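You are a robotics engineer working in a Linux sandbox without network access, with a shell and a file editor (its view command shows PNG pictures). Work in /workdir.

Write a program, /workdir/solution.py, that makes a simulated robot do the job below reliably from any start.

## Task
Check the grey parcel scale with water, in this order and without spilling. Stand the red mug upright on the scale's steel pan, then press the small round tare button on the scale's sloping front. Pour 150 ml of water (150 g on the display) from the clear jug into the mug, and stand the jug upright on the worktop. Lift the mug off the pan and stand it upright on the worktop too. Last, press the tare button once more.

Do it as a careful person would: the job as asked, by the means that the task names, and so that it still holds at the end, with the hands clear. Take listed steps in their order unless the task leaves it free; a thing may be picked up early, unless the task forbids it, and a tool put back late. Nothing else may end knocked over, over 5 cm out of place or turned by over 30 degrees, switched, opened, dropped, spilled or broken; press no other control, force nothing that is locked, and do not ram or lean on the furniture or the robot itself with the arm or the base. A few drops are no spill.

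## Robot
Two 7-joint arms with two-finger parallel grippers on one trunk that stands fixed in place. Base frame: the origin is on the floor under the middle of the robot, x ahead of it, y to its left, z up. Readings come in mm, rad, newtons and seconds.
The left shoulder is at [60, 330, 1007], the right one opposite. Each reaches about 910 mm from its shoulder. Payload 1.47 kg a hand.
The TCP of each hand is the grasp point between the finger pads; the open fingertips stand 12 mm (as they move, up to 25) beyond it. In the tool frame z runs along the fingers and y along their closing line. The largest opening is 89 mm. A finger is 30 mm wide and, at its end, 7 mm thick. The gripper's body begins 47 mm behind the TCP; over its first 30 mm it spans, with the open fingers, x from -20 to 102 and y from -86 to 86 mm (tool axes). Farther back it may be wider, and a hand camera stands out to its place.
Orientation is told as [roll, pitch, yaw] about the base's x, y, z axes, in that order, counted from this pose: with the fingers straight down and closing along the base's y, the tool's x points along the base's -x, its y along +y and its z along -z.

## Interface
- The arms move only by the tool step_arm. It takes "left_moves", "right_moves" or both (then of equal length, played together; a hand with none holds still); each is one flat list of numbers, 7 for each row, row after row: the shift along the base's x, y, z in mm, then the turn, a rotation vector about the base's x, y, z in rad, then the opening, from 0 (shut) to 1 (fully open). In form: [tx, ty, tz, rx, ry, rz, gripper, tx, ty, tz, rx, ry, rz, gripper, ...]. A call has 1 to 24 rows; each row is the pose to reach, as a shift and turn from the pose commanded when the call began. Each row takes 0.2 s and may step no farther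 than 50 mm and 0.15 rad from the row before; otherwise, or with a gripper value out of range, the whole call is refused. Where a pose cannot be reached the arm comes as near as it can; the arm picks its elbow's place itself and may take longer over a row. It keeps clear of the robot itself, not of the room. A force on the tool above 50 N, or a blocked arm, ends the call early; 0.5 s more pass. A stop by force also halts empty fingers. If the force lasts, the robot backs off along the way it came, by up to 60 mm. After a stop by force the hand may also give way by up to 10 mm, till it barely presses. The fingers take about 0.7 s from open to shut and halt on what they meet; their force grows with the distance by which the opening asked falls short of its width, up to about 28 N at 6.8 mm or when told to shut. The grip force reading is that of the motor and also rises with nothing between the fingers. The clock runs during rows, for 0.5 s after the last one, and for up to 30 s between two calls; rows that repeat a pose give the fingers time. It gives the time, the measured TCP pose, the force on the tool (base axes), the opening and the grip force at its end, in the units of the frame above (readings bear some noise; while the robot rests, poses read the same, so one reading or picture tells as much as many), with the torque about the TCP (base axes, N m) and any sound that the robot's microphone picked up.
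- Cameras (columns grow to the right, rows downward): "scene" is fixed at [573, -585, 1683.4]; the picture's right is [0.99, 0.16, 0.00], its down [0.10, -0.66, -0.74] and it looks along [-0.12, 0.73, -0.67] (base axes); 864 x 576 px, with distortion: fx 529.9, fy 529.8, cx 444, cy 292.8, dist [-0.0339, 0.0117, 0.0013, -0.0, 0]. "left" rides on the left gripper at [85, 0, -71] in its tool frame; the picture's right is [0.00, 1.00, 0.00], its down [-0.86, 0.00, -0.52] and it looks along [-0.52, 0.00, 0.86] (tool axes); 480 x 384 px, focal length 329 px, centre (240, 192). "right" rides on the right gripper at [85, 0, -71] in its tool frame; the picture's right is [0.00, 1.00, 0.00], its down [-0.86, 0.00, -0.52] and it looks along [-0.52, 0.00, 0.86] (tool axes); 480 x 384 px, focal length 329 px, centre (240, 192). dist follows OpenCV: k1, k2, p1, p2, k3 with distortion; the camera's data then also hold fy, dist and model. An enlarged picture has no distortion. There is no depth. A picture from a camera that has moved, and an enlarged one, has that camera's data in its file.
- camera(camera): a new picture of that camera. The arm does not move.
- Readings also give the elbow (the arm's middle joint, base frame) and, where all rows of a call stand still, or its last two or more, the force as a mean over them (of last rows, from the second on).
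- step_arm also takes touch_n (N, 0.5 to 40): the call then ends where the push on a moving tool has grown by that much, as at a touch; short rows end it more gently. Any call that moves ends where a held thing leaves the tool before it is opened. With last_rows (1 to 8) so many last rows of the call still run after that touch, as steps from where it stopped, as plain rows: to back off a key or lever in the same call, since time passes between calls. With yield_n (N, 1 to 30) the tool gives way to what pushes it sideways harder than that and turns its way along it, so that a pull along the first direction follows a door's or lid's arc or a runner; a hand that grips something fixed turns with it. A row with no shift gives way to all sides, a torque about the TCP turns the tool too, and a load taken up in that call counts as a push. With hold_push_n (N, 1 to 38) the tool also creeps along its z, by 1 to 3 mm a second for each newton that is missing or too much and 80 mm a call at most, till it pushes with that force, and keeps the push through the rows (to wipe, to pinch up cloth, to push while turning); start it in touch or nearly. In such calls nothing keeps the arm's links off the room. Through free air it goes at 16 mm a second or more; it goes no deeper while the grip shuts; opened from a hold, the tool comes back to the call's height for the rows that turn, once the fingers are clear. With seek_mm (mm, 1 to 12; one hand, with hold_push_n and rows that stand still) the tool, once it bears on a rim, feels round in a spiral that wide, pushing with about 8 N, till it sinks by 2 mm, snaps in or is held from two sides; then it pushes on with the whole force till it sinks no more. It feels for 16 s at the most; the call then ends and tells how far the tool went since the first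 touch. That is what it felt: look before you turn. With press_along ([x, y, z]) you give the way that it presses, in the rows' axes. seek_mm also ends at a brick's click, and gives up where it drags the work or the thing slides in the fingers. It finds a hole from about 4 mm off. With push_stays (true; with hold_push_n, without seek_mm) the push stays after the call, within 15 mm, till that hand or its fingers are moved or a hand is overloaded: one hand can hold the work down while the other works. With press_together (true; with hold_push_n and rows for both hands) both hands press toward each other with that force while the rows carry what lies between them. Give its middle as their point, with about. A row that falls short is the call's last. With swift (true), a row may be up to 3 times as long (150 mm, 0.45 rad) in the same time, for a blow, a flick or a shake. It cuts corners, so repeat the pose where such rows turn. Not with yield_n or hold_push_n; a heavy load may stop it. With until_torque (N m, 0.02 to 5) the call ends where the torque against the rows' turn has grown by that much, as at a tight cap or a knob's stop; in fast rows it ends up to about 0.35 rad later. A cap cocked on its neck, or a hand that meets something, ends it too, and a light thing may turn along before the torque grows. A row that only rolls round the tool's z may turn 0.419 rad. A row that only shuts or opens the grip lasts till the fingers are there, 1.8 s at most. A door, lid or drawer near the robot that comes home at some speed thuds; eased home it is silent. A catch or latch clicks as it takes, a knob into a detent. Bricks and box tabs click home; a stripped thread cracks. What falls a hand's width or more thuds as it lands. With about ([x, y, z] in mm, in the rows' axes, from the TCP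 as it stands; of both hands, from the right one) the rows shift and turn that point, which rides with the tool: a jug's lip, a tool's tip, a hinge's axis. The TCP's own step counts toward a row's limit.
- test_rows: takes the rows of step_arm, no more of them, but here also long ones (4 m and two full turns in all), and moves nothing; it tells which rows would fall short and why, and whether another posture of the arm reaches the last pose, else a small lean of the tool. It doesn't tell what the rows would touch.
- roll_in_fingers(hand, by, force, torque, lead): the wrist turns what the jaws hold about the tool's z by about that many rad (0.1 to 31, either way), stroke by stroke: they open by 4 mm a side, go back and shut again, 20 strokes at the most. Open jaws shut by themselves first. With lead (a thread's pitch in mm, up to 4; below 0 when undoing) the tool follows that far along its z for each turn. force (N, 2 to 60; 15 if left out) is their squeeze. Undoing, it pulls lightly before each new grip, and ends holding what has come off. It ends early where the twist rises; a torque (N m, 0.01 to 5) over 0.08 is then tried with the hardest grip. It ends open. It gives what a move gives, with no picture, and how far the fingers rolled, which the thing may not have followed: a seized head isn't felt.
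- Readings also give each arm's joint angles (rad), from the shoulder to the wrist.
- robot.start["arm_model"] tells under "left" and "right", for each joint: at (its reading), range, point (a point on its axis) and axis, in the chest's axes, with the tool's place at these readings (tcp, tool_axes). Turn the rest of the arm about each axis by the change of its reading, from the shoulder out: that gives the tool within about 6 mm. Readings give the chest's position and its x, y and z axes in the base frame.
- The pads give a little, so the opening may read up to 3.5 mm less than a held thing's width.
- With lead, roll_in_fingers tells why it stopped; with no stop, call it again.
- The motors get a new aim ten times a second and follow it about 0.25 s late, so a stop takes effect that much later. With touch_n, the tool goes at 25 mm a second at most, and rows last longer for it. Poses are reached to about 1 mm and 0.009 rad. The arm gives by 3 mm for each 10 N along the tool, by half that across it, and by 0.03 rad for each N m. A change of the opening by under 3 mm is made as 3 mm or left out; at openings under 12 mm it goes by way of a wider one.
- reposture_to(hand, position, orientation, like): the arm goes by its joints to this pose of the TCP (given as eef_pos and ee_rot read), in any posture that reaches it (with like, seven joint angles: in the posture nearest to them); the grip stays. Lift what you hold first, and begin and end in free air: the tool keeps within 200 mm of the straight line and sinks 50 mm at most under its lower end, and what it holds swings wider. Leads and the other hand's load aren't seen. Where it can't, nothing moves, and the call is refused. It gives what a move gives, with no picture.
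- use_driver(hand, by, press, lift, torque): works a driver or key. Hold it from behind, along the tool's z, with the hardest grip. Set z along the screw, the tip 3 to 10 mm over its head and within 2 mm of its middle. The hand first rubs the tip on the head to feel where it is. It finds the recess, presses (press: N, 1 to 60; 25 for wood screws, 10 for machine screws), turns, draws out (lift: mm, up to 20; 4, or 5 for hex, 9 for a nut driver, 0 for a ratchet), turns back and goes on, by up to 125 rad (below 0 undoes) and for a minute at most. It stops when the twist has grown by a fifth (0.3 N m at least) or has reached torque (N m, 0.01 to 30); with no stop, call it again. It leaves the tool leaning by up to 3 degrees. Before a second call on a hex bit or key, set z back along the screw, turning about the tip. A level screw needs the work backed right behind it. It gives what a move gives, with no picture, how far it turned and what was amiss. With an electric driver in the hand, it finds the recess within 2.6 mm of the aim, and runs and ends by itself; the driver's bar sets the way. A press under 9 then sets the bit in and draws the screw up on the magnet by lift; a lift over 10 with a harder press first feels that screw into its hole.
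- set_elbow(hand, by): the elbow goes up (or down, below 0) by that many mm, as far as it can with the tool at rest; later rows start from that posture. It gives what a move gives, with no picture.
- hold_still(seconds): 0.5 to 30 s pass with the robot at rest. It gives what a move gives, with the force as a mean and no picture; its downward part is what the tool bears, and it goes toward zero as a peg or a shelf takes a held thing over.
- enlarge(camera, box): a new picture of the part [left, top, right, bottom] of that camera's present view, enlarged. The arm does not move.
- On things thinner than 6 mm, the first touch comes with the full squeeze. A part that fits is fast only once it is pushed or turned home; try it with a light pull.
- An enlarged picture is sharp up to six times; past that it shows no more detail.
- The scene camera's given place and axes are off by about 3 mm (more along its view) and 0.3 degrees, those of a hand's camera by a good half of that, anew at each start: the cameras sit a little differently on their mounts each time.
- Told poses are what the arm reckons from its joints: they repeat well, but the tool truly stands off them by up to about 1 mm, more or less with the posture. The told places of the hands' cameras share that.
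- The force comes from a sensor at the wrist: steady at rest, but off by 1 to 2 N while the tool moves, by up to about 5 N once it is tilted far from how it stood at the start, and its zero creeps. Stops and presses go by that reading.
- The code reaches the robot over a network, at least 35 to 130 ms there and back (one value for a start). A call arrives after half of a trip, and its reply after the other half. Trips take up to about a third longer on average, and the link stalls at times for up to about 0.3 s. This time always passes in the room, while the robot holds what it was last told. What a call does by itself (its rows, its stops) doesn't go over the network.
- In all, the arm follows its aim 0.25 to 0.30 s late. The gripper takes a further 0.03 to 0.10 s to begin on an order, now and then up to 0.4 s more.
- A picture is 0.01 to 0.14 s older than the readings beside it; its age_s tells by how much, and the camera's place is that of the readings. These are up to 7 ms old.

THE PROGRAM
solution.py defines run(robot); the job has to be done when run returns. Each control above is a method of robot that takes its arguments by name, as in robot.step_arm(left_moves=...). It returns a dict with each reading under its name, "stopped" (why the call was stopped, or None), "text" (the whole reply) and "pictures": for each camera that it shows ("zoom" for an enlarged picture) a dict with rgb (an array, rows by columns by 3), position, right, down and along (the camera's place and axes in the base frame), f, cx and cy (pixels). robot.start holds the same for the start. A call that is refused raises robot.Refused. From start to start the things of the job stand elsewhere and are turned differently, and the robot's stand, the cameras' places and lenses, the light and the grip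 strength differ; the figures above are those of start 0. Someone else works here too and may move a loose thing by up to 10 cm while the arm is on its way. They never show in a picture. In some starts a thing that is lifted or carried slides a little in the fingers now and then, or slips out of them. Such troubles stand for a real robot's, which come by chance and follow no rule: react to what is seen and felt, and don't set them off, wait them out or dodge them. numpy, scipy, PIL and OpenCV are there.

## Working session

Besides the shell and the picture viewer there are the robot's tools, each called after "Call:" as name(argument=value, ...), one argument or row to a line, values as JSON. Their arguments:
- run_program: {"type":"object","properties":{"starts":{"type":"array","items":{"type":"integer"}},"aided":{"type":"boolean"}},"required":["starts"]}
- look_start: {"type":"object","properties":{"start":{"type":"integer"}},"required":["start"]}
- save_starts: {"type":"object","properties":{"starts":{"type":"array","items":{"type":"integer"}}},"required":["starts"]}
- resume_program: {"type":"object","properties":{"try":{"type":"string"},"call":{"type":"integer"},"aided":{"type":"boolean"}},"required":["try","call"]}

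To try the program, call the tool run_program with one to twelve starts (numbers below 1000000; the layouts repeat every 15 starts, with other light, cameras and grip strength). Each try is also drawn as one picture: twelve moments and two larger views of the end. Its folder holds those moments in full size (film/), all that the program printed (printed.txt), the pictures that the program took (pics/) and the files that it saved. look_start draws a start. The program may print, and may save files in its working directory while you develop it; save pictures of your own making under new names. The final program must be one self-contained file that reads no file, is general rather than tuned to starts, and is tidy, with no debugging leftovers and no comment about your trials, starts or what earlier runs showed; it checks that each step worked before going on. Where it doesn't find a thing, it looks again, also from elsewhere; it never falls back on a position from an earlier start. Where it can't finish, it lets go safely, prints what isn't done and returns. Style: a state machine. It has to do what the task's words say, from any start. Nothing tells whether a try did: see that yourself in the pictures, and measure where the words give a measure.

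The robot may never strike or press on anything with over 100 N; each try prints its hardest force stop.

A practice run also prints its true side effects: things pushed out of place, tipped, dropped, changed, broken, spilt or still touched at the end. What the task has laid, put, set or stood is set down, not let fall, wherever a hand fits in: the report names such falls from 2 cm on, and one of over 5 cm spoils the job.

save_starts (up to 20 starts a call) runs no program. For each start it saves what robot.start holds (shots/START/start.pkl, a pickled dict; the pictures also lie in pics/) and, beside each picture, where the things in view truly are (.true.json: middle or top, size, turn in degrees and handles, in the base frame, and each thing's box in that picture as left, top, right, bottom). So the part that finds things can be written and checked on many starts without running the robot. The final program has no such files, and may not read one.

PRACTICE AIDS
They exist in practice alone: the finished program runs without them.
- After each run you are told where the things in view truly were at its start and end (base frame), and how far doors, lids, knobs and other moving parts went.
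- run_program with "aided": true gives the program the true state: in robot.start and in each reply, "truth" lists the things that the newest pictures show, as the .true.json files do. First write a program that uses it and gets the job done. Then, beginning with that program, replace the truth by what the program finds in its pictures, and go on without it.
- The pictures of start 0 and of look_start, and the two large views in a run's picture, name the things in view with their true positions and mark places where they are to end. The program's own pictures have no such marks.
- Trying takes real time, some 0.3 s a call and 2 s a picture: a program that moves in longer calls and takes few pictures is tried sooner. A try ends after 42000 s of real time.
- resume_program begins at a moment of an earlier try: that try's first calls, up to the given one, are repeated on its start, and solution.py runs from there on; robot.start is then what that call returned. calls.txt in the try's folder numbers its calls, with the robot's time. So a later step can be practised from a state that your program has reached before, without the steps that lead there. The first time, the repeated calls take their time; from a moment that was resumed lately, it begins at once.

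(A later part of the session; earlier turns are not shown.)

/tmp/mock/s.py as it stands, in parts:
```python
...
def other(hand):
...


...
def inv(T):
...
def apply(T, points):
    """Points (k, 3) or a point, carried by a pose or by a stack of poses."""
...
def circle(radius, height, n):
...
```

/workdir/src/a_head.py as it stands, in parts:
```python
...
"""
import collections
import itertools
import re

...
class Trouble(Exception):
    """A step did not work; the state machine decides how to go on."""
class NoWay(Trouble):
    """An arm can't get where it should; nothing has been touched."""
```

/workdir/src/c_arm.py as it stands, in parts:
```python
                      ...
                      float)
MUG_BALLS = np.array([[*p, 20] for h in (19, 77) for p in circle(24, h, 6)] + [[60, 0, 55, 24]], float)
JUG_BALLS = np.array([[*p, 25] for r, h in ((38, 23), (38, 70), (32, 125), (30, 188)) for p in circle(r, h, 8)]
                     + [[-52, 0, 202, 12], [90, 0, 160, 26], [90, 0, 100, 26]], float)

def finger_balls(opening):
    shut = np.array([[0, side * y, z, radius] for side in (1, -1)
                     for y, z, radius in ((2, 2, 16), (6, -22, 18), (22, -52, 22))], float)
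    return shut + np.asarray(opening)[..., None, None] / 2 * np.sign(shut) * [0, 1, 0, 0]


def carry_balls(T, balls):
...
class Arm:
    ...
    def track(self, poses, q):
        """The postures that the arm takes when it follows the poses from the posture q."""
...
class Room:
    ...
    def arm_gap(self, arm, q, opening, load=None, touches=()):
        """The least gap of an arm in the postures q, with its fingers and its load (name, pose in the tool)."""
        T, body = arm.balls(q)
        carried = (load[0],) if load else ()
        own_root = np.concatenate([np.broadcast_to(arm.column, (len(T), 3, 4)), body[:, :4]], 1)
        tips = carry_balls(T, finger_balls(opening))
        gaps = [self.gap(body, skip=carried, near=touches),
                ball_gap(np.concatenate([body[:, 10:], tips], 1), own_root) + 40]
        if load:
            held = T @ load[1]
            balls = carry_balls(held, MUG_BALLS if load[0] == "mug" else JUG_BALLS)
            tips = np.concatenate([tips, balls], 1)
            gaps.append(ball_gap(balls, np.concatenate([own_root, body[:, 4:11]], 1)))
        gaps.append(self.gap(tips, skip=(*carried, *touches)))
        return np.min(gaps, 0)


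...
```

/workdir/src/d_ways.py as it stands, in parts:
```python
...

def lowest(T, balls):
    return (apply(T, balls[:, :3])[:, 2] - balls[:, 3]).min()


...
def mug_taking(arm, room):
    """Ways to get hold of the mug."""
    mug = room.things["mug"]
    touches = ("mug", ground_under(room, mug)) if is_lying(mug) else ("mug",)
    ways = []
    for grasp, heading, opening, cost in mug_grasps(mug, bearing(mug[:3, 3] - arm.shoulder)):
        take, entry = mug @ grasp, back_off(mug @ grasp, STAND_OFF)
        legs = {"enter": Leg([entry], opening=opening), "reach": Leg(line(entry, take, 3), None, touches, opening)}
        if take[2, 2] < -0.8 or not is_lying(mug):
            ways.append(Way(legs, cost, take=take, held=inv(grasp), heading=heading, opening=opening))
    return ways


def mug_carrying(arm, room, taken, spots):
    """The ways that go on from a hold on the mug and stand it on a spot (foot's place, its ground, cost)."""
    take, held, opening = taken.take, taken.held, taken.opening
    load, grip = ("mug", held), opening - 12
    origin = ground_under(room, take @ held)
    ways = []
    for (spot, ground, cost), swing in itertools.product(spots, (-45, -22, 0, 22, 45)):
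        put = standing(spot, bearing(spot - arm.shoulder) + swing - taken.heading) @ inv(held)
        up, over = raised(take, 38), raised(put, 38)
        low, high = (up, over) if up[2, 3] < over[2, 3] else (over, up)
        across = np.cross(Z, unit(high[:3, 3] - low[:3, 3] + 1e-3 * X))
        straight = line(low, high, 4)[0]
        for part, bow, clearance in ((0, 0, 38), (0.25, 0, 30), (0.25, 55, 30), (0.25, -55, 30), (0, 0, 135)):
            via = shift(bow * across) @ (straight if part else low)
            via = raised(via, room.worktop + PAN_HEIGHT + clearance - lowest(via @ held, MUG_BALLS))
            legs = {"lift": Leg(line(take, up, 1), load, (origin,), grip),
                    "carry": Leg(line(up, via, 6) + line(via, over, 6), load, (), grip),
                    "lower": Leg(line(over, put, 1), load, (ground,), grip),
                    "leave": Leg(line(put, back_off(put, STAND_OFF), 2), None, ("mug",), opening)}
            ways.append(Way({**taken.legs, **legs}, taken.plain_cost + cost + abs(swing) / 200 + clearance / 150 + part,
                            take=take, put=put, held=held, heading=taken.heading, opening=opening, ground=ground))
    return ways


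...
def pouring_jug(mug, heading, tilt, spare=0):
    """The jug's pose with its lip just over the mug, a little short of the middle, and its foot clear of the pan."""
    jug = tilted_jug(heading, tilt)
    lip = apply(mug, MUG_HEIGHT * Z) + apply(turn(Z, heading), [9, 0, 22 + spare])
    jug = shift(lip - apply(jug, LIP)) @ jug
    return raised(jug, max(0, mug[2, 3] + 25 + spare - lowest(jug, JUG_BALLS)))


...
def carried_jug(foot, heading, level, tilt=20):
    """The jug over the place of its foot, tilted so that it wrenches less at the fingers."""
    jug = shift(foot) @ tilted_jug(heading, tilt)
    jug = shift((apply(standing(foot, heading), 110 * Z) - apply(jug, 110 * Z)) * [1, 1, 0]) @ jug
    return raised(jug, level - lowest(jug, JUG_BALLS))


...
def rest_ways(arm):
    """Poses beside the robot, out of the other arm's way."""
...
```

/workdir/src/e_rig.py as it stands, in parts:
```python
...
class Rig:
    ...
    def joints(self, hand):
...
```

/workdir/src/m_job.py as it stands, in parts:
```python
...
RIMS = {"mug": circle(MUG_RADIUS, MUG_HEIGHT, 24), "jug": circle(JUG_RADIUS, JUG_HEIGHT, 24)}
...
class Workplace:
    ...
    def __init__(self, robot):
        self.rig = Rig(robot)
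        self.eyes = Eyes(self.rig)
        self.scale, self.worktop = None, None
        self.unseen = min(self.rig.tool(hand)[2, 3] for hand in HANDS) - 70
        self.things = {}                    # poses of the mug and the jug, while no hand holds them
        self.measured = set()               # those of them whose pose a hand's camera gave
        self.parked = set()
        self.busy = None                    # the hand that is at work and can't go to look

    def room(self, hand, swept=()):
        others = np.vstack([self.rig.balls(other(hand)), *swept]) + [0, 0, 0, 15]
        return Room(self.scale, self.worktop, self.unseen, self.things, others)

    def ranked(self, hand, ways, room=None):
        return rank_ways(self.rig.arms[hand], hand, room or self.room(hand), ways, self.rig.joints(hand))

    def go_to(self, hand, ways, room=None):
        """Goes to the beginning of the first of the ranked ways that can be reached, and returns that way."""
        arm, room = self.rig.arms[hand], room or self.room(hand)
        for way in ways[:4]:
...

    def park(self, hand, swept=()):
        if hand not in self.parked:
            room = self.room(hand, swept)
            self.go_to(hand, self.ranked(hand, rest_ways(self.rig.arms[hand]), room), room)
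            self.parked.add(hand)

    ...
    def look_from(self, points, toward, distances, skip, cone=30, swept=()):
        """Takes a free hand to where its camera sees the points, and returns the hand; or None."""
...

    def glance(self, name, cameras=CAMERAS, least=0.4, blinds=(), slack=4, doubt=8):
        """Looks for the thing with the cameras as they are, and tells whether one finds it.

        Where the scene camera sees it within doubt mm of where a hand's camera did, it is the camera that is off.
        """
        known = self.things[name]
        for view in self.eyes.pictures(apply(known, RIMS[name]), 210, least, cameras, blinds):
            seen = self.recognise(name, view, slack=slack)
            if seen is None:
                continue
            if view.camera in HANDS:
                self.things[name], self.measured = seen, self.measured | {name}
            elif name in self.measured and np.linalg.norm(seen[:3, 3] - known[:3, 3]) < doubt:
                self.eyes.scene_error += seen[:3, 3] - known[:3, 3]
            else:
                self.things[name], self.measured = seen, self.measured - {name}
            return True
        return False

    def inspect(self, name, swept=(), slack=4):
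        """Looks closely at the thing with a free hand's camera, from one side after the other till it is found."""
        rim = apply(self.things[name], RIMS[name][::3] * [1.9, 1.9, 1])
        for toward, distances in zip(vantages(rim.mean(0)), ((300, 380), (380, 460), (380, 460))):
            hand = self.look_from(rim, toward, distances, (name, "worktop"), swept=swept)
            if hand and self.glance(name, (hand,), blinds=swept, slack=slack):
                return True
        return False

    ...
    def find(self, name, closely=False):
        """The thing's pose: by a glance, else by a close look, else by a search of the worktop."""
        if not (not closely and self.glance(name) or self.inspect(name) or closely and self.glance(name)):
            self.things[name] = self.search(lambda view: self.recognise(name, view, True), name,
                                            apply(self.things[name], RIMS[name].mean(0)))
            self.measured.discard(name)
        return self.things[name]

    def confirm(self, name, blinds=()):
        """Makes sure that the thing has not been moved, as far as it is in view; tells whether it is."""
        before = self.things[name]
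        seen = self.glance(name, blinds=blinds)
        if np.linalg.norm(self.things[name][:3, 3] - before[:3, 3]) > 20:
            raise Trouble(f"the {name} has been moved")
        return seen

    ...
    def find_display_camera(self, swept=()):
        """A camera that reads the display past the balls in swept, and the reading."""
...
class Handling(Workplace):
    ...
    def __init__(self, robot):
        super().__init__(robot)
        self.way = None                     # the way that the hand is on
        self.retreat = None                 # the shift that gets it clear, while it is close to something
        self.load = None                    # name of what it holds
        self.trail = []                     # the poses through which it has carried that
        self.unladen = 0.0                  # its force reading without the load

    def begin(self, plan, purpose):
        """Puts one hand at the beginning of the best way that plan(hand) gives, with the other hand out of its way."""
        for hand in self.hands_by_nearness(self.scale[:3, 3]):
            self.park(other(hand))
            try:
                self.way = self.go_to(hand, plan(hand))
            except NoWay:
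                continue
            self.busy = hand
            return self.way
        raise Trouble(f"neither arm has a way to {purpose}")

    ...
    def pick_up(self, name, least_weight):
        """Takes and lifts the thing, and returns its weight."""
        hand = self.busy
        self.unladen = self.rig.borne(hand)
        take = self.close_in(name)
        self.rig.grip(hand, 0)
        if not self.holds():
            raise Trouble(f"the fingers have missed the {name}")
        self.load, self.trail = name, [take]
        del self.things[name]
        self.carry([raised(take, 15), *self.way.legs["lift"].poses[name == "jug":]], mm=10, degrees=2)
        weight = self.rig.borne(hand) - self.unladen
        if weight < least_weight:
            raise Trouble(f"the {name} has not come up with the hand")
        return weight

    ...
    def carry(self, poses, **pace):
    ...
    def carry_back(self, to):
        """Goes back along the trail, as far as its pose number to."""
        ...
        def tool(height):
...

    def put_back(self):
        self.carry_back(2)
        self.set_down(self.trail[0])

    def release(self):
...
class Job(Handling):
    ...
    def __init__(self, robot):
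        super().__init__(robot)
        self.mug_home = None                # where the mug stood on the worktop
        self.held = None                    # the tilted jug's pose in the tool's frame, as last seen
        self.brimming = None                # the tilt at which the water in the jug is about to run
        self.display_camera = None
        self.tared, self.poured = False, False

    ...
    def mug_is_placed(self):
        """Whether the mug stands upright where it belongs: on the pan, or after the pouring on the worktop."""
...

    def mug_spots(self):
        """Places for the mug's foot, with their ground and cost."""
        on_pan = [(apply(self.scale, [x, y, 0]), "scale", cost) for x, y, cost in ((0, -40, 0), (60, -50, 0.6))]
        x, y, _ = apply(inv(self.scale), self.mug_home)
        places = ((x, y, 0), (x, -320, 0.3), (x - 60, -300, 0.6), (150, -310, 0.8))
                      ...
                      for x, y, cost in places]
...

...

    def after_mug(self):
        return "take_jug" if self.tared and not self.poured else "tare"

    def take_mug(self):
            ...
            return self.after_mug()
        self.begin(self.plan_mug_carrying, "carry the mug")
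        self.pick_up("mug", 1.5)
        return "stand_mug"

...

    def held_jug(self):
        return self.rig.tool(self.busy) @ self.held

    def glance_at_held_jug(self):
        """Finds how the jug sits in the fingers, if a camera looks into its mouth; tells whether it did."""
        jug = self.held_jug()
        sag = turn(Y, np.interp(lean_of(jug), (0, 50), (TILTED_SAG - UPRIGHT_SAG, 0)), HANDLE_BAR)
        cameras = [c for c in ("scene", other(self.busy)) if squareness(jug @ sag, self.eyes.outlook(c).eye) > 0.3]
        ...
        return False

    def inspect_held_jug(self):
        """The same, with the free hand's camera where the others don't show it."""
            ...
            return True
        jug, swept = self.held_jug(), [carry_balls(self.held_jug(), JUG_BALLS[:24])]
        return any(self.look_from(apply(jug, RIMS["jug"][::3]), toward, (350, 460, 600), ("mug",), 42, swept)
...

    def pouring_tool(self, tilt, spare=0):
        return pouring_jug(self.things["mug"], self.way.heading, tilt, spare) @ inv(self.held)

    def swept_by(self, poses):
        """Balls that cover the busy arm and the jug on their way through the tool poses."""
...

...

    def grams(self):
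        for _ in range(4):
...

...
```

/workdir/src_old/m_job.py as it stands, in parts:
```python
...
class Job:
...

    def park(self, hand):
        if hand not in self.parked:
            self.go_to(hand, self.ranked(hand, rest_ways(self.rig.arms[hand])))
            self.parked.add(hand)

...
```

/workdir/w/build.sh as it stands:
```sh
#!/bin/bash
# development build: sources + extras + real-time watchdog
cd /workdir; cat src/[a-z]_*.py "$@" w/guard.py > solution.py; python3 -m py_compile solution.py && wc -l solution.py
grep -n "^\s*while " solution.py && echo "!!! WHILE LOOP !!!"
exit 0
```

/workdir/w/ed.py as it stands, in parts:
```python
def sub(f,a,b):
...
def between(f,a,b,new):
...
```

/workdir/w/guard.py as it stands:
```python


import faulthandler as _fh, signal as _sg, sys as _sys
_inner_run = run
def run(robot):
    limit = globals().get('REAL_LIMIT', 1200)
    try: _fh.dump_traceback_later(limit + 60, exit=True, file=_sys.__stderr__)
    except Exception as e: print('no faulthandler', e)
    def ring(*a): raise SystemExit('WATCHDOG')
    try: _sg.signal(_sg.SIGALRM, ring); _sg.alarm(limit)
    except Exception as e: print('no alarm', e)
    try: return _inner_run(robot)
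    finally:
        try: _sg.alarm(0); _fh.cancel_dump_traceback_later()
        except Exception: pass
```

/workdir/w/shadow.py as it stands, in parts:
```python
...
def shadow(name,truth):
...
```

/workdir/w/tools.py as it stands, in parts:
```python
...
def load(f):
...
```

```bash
                tilt += np.clip(0.8 * flow / ML_PER_DEGREE + 0.06 * (wanted - flow), -1.5, 1.2)
                self.tilt_to(tilt)
        self.brimming = tilt - 1

    def pour(self):
        self.glance_at_held_jug()
        grams = self.grams()
        if grams >= TARGET_GRAMS - TOLERANCE:
            self.poured = True
            print(f"The display shows {grams} g.")
            return "stand_jug"
        try:
            self.let_run()
        finally:
            if self.load:
                self.tilt_to(58, 4)
        self.rig.wait(1)
        return "pour"

    def stand_jug(self):
        self.park(other(self.busy), self.swept_by([self.rig.aim[self.busy]])[1:])
        self.put_back()
        self.find("jug")
        return "take_mug"

    def clear(self):
        for hand in HANDS:
            self.park(hand)
        self.find("jug")
        self.find("mug")
        return "done" if self.mug_is_placed() else "take_mug"


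# For each state: what is left undone if it fails for good, and the state that tries it again.
STATES = {
    "survey": ("finding the mug, the jug and the scale", "survey"),
    "take_mug": ("taking the mug", "take_mug"),
    "stand_mug": ("standing the mug in its place", "take_mug"),
    "tare": ("pressing the tare button", "tare"),
    "take_jug": ("taking the jug", "take_jug"),
    "aim": ("bringing the jug over the mug", "take_jug"),
    "pour": ("pouring 150 g", "take_jug"),
    "stand_jug": ("standing the jug on the worktop", "take_mug"),
    "clear": ("the last look at the mug and the jug", "clear"),
}
MOST_STEPS, MOST_TROUBLES = 45, 5


def run(robot):
    job, state, troubles = Job(robot), "survey", collections.Counter()
    for _ in range(MOST_STEPS):
        try:
            state = getattr(job, state)()
        except Trouble as trouble:
            print(f"{STATES[state][0]}: {trouble}")
            troubles[state] += 1
            if troubles[state] >= MOST_TROUBLES:
                break
            state = STATES[state][1]
            get_clear(job)
        if state == "done":
            print("The scale is checked.")
            return
    get_clear(job)
    print(f"Not done: {STATES[state][0]}, and the steps after it.")


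def get_clear(job):
    try:
        job.let_go()
    except Trouble as trouble:
        print(f"getting the hand clear: {trouble}")
E
python3 - <<'E'
import sys; sys.path.insert(0,'/workdir/w')
from ed import *
sub('src/e_rig.py','''("out of reach" if "out of reach" in self.reading["text"] else None)''','''(OUT_OF_REACH if OUT_OF_REACH in self.reading["text"] else None)''')
sub('src/e_rig.py','''
class Rig:''','''
OUT_OF_REACH = "out of reach"


class Rig:''')
between('w/shadow.py','def shadow(name,truth):',None,'''def shadow(name,truth):
    real=globals().get(name)
    def f(view,*args):
        try: t=truth(view,*args) if TRUTH else None
        except Exception: t=None
        COUNT[0]+=1
        pickle.dump(dict(name=name,views=[pack(view)],args=args,truth=t,fresh=dict(FRESH),scene_error=JOB[0].eyes.scene_error.copy(),corrected=True),open(f'v{COUNT[0]:03d}_{name}.pkl','wb'))
        c=_time.process_time(); got=t if name in USE_TRUTH else real(view,*args); c=_time.process_time()-c
        msg='None' if got is None else str(got if np.ndim(got)<2 else got[:3,3])+(' %.0f'%heading_of(got)+' LYING'*is_lying(got)*(name=='find_mug') if np.ndim(got)==2 else '')
        if got is not None and t is not None and name not in USE_TRUTH:
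            P={'find_held_jug':LIP}.get(name,np.zeros(3))
            msg+=' ERR '+(str(got-t) if np.ndim(got)<2 else str(apply(got,P)-apply(t,P))+' %.1f deg'%np.degrees(np.linalg.norm(step_between(got,t)[1])))
        if name=='find_held_jug' and got is not None:
            D=inv(JOB[0].rig.tool(JOB[0].busy)@JOB[0].way.held)@got; msg+=f' tilt {lean_of(got):.1f} in hand {np.degrees(cv2.Rodrigues(D[:3,:3])[0].ravel())} bar {apply(D,HANDLE_BAR)-HANDLE_BAR}'
        log(f'  v{COUNT[0]}',name,view.camera,msg,'%.1fs'%c)
        return got
    globals()[name]=f
shadow('find_mug',lambda v,*a:true_thing('mug'))
shadow('find_jug',lambda v,*a:true_thing('jug'))
shadow('find_scale',lambda v,*a:true_scale())
shadow('find_button',lambda v,S:np.array(TRUTH['parcel scale tare button']['handles'][0]))
shadow('find_held_jug',lambda v,g:true_held(g))
_read=read_display
def read_display(view,scale):
    g=_read(view,scale); COUNT[0]+=1
    if g is None or COUNT[0]%4==0: pickle.dump(dict(name='read_display',views=[pack(view)],args=(scale,),truth=g),open(f'v{COUNT[0]:03d}_read_display.pkl','wb'))
    j=JOB[0]; extra=''
    if j.load=='jug' and j.held is not None:
        J=j.held_jug(); F=j.rig.read(j.busy,'contact_force'); M=j.rig.read(j.busy,'wrist_torque'); H=turn(Z,-j.way.heading)
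        extra='tilt %.2f  Fz %.1f M %s'%(lean_of(J),F[2],apply(H,M)*1000)
        if 'water jug' in FRESH: extra+=' lip %s'%apply(H,apply(true_held(J),LIP)-apply(true_thing('mug'),MUG_HEIGHT*Z))
    log(f'  v{COUNT[0]} display',view.camera,g,extra); return g
def traced(name,after=None):
    inner=getattr(Job,name)
    def f(self,*a,**k):
        JOB[0]=self; c=_time.process_time()
        if name in STATES: log('==',name)
        r=inner(self,*a,**k)
        if after: log('  ',name,after(self,r,a),'cpu %.0f'%(_time.process_time()-c))
        return r
    setattr(Job,name,f)
for _n in STATES: traced(_n)
traced('begin',lambda j,w,a:f"{w.hand} cost {w.cost:.1f} open {w.opening} pitch {90-lean_of(j.rig.aim[w.hand]@turn(X,180)):.0f} heading {getattr(w,'heading',0):.0f} q {j.rig.joints(w.hand)}")
traced('pick_up',lambda j,r,a:f"weight {r:.1f} width {j.rig.width(j.way.hand)}")
traced('look_from',lambda j,r,a:r)
traced('refresh_scale',lambda j,r,a:f"{j.scale[:3,3]} {heading_of(j.scale):.1f} lean {lean_of(j.scale):.1f} worktop {j.worktop:.1f} scene_error {j.eyes.scene_error}"+(f" ERR {j.scale[:3,3]-true_scale()[:3,3]} {wrap(heading_of(j.scale)-heading_of(true_scale())):.1f}" if TRUTH else ''))
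_release=Job.release
def _rel(self): log('   release F',self.rig.read(self.way.hand,'contact_force'),'unladen %.1f'%self.unladen,'z %.1f'%((self.rig.aim[self.way.hand]@self.way.held)[2,3])); _release(self)
Job.release=_rel
if DRY:
    def _dry(self):
        log('== dry pour; brimming %.0f'%self.brimming); self.glance_at_held_jug(); self.tilt_to(55); self.poured=True; return 'stand_jug'
    Job.pour=_dry
elif WATCH_POUR:
    _tilt=Job.tilt_to; N=[0]
    def _t(self,tilt,degrees=3.0):
        _tilt(self,tilt,degrees); N[0]+=1
        if N[0]%2==0 and tilt>66:
            held=self.held; self.glance_at_held_jug(); self.held=held
    Job.tilt_to=_t
_job_run=run
def run(robot): return _job_run(Spy(robot))
''')
sub('w/mock.py',"'fit_held_jug'}","'find_held_jug'}")
sub('w/mock.py',"return dict(stopped=None,text='',pictures=","m.r['time']+=.1\n        return dict(time=m.r['time'],stopped=None,text='',pictures=")
sub('w/mock.py',"2.2*max(0,N.lean_of(m.P['jug'])-m.onset-m.water/30)**1.8","0.05*max(0,29*(N.lean_of(m.P['jug'])-m.onset)-m.water)**1.5")
sub('w/mock.py',"M=Mock();","ns['fit_scale']=lambda v,S,k:N.Fit(M.S,1,1)\nM=Mock(); M.r['left_wrist_torque']=M.r['right_wrist_torque']=[0,0,0];")
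E
cat > w/cfg.py <<'E'

REAL_LIMIT=3300; DRY=False; WATCH_POUR=True
USE_TRUTH=set()
E
w/build.sh w/cfg.py w/shadow.py; mkdir -p /tmp/mock; timeout 550 w/mockall.sh 0 1 2 3
```

```text
1989 solution.py
0: rep 1 look lll | l1.7o89p60 l2.6o0p73 l1.5o44p14 l2.3o89p72 l2.7o0p73  | The display shows 150 g.;OK; 23 s, robot time 201;
1: rep 2 look rrr | l2.1o89p72 l1.8o0p73 l3.6o44p14 l2.3o89p72 l1.8o0p59  | The display shows 150 g.;OK; 21 s, robot time 221;
2: rep 5 look rlllNNrl | l3.2o89p72 l3.5o0p73 l3.1o44p14 l1.9o89p45 l3.8o0p73  | The display shows 150 g.;OK; 23 s, robot time 232;
3: rep 0 look rll | l3.2o89p72 l5.4o0p85 l4.0o44p14 l3.2o89p72 l4.8o0p85  | The display shows 150 g.;OK; 19 s, robot time 211;
```

```bash
cd /workdir && python3 - <<'E'
import sys; sys.path.insert(0,'/workdir/w')
from ed import *
f='src/m_job.py'
sub(f,'''        self.busy = None                    # the hand that is at work and can't go to look

    def room(self, hand, swept=()):
        others = np.vstack([self.rig.balls(other(hand)), *swept]) + [0, 0, 0, 15]
''','''        self.busy = None                    # the hand that is at work and can't go to look
        self.load, self.held = None, None   # what that hand holds, and its pose in the tool's frame

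    def load_pose(self):
        return self.rig.tool(self.busy) @ self.held

    def load_balls(self):
        return [carry_balls(self.load_pose(), BALLS[self.load])] if self.load else []

    def room(self, hand, swept=()):
        others = np.vstack([self.rig.balls(other(hand)), *self.load_balls(), *swept]) + [0, 0, 0, 15]
''')
sub(f,'''    def park(self, hand, swept=()):
        if hand not in self.parked:
            room = self.room(hand, swept)
            self.go_to(hand, self.ranked(hand, rest_ways(self.rig.arms[hand]), room), room)
''','''    def park(self, hand):
        if hand not in self.parked:
            self.go_to(hand, self.ranked(hand, rest_ways(self.rig.arms[hand])))
''')
sub(f,'least=0.4, blinds=(), slack=4, doubt=8','least=0.4, slack=4, doubt=8')
sub(f,'210, least, cameras, blinds):','210, least, cameras, self.load_balls()):')
sub(f,'def inspect(self, name, swept=(), slack=4):','def inspect(self, name, slack=4):')
sub(f,'(name, "worktop"), swept=swept)','(name, "worktop"))')
sub(f,'(hand,), blinds=swept, slack=slack)','(hand,), slack=slack)')
sub(f,'def confirm(self, name, blinds=()):','def confirm(self, name):')
sub(f,'self.glance(name, blinds=blinds)','self.glance(name)')
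sub(f,'''        self.load = None                    # name of what it holds
        self.trail = []                     # the poses through which it has carried that
''','''        self.trail = []                     # the poses through which it has carried its load
''')
sub(f,'self.load, self.trail = name, [take]','self.load, self.held, self.trail = name, self.way.held, [take]')
sub(f,'''        self.held = None                    # the tilted jug's pose in the tool's frame, as last seen
''','')
sub(f,'''    def held_jug(self):
        return self.rig.tool(self.busy) @ self.held

''','')
sub(f,'''        jug = self.held_jug()
        sag''','''        jug = self.load_pose()
        sag''')
between(f,'        jug, swept = self.held_jug(),','    def pouring_tool','''        jug = self.load_pose()
        return any(self.look_from(apply(jug, RIMS["jug"][::3]), toward, (350, 460, 600), ("mug",), 42)
                   and self.glance_at_held_jug() for toward in (jug[:3, 2], jug[:3, 2] + Z))

''')
between(f,'    def swept_by(','    def grams(self)','''    def see_spout(self):
        """Finds how the jug sits in the fingers: here, or else farther and farther back along the way it came."""
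        trail = self.trail
        if self.inspect_held_jug():
            return
        for back_to in (len(trail) // 2, len(self.way.legs["lift"].poses), 2):
            self.park(other(self.busy))
            self.carry_back(back_to)
            if self.inspect_held_jug():
                self.park(other(self.busy))
                return self.carry(trail[back_to + 1:], mm=18, degrees=3)
        raise Trouble("the jug's spout isn't seen")

    def aim(self):
        self.carry(self.way.legs["carry"].poses, mm=18, degrees=3)
        if not self.confirm("mug"):
            self.inspect("mug")
            self.park(other(self.busy))
        if not self.mug_is_placed():
            raise Trouble("the mug has been moved")
        self.carry([self.pouring_tool(tilt, 25) for tilt in (46, 52)], mm=10, degrees=2)
        self.see_spout()
        arm = self.rig.arms[self.busy]
        poses = [self.pouring_tool(tilt, 10) for tilt in (55, 60)] + [self.pouring_tool(tilt) for tilt in (70, 80, 90)]
        tools, links = arm.balls(arm.track(poses, self.rig.joints(self.busy)))
        self.display_camera, _ = self.find_display_camera([*links, *carry_balls(tools @ self.held, BALLS["jug"])])
        self.carry([self.pouring_tool(min(61, self.brimming - 12), 8)], mm=10, degrees=2)
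        return "pour"

''')
sub(f,'''        self.park(other(self.busy), self.swept_by([self.rig.aim[self.busy]])[1:])
        self.put_back()''','''        self.put_back()''')
sub(f,'''    def put_back(self):
        self.carry_back(2)''','''    def put_back(self):
        with contextlib.suppress(NoWay):
            self.park(other(self.busy))
        self.carry_back(2)''')
sub('src/a_head.py','import collections\n','import collections\nimport contextlib\n')
between(f,'    def mug_spots(self):','    def after_mug','''    def mug_spots(self, ground):
        """Places for the mug's foot, with their costs."""
        if ground == "scale":
            return [(apply(self.scale, [x, y, 0]), cost) for x, y, cost in ((0, -40, 0), (60, -50, 0.6))]
        x, y, _ = apply(inv(self.scale), self.mug_home)
        places = ((x, y, 0), (x, -320, 0.3), (x - 60, -300, 0.6), (150, -310, 0.8))
        return [(apply(self.scale, [x, y, 0]) * [1, 1, 0] + self.worktop * Z, cost) for x, y, cost in places]

    def plan_mug_carrying(self, hand, ground):
        arm, room, spots = self.rig.arms[hand], self.room(hand), self.mug_spots(ground)
        holds = self.ranked(hand, mug_taking(arm, room))
        for some in (holds[:12], holds[12:30], holds[30:70]):
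            ways = self.ranked(hand, [way for hold in some for way in mug_carrying(arm, room, hold, ground, spots)])
            if ways:
                return ways
        return []

''')
sub(f,'''        self.begin(self.plan_mug_carrying, "carry the mug")
''','''        try:
            self.begin(lambda hand: self.plan_mug_carrying(hand, "worktop" if self.poured else "scale"), "carry the mug")
        except NoWay:
            # Once it stands elsewhere on the worktop, it can be taken with another grasp.
            self.begin(lambda hand: self.plan_mug_carrying(hand, "worktop"), "carry the mug")
''')
sub(f,'''raise Trouble(f"neither arm''','''raise NoWay(f"neither arm''')
d='src/d_ways.py'
sub(d,'''def mug_carrying(arm, room, taken, spots):
    """The ways that go on from a hold on the mug and stand it on a spot (foot's place, its ground, cost)."""''','''def mug_carrying(arm, room, taken, ground, spots):
    """The ways that go on from a hold on the mug and stand it on one of the spots (place, cost) of a ground."""''')
sub(d,'for (spot, ground, cost), swing in','for (spot, cost), swing in')
sub(d,', opening=opening, ground=ground))',', opening=opening))')
sub(d,'lowest(via @ held, MUG_BALLS)','lowest(via @ held, "mug")')
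sub(d,'spare - lowest(jug, JUG_BALLS))','spare - lowest(jug, "jug"))')
sub(d,'level - lowest(jug, JUG_BALLS))','level - lowest(jug, "jug"))')
sub(d,'''def lowest(T, balls):
    return (apply(T, balls[:, :3])[:, 2] - balls[:, 3]).min()''','''def lowest(T, name):
    return (apply(T, BALLS[name][:, :3])[:, 2] - BALLS[name][:, 3]).min()''')
c='src/c_arm.py'
between(c,'MUG_BALLS = ','\n\ndef finger_balls','''BALLS = {
    "mug": np.array([[*p, 20] for h in (19, 77) for p in circle(24, h, 6)] + [[60, 0, 55, 24]], float),
    "jug": np.array([[*p, 25] for r, h in ((38, 23), (38, 70), (32, 125), (30, 188)) for p in circle(r, h, 8)]
                    + [[-52, 0, 202, 12], [90, 0, 160, 26], [90, 0, 100, 26]], float)}
''')
sub(c,'''            held = T @ load[1]
            balls = carry_balls(held, MUG_BALLS if load[0] == "mug" else JUG_BALLS)
''','''            balls = carry_balls(T @ load[1], BALLS[load[0]])
''')
sub('w/shadow.py','j.held_jug()','j.load_pose()')
E
grep -n "JUG_BALLS\|MUG_BALLS" src/* w/shadow.py w/mock.py; w/build.sh w/cfg.py w/shadow.py;  timeout 570 w/mockall.sh
```

```text
1992 solution.py
0: rep 1 look lll | l1.7o89p60 l2.6o0p73 l1.5o44p14 l2.3o89p72 l2.7o0p73  | The display shows 150 g.;OK; 25 s, robot time 201;
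1: rep 2 look rrr | l2.1o89p72 l1.8o0p73 l3.6o44p14 l2.3o89p72 l1.8o0p59  | The display shows 150 g.;OK; 23 s, robot time 221;
2: rep 5 look rlllNNrl | l3.2o89p72 l3.5o0p73 l3.1o44p14 l1.9o89p45 l3.8o0p73  | The display shows 145 g.;OK; 23 s, robot time 231;
3: rep 0 look rll | l3.2o89p72 l5.4o0p85 l4.0o44p14 l3.2o89p72 l4.8o0p85  | The display shows 150 g.;OK; 20 s, robot time 211;
4: rep 0 look rll | l1.4o89p60 l2.2o0p73 l1.4o44p14 l1.7o89p72 l2.2o0p73  | The display shows 150 g.;OK; 23 s, robot time 209;
5: rep 0 look rll | l1.5o89p45 l3.7o0p51 l1.6o44p14 l1.9o89p45 l3.9o0p51  | The display shows 150 g.;OK; 15 s, robot time 200;
6: rep 5 look llllrl | l1.5o89p72 l0.6o0p59 l3.4o44p23 l1.5o89p72 l0.6o0p59  | The display shows 150 g.;OK; 25 s, robot time 231;
7: rep 0 look lll | l1.9o89p72 l3.4o0p69 l1.7o44p14 l1.7o89p72 l3.4o0p69  | The display shows 150 g.;OK; 23 s, robot time 197;
8: rep 3 look rrr | l2.0o89p72 l0.5o0p59 l3.3o44p32 l1.6o89p60 l0.5o0p59  | The display shows 150 g.;OK; 24 s, robot time 212;
9: rep 6 look rlllrl | l1.7o89p60 l1.7o0p67 l3.7o44p4 l2.3o89p72 l1.6o0p59  | The display shows 150 g.;OK; 26 s, robot time 237;
10: rep 5 look rrr | l1.4o89p60 l0.5o0p59 l3.3o44p32 l1.4o89p60 l0.4o0p59  | The display shows 150 g.;OK; 24 s, robot time 216;
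11: rep 3 look rlllll | l1.4o89p60 l1.6o0p67 r1.8o44p4 l1.4o89p60 l1.4o0p59  | The display shows 150 g.;OK; 26 s, robot time 230;
12: rep 5 look rllNNNN | l1.7o89p60 l0.4o0p59 l4.0o44p14 l1.8o89p45 l0.2o0p59  | The display shows 145 g.;OK; 20 s, robot time 213;
13: rep 2 look rll | l3.7o36p60 l3.0o0p73 l1.1o44p14 l3.5o36p60 l2.8o0p73  | The display shows 150 g.;OK; 61 s, robot time 202;
14: rep 1 look rlllrl | l3.7o36p60 l4.9o0p65 l1.0o44p14 l4.1o36p60 l4.9o0p65  | The display shows 150 g.;OK; 31 s, robot time 217;
```

```bash
cd /workdir && sed -i 's/REAL_LIMIT=3300; DRY=False/REAL_LIMIT=1500; DRY=True/' w/cfg.py && w/build.sh w/cfg.py w/shadow.py
```

```text
1992 solution.py
```

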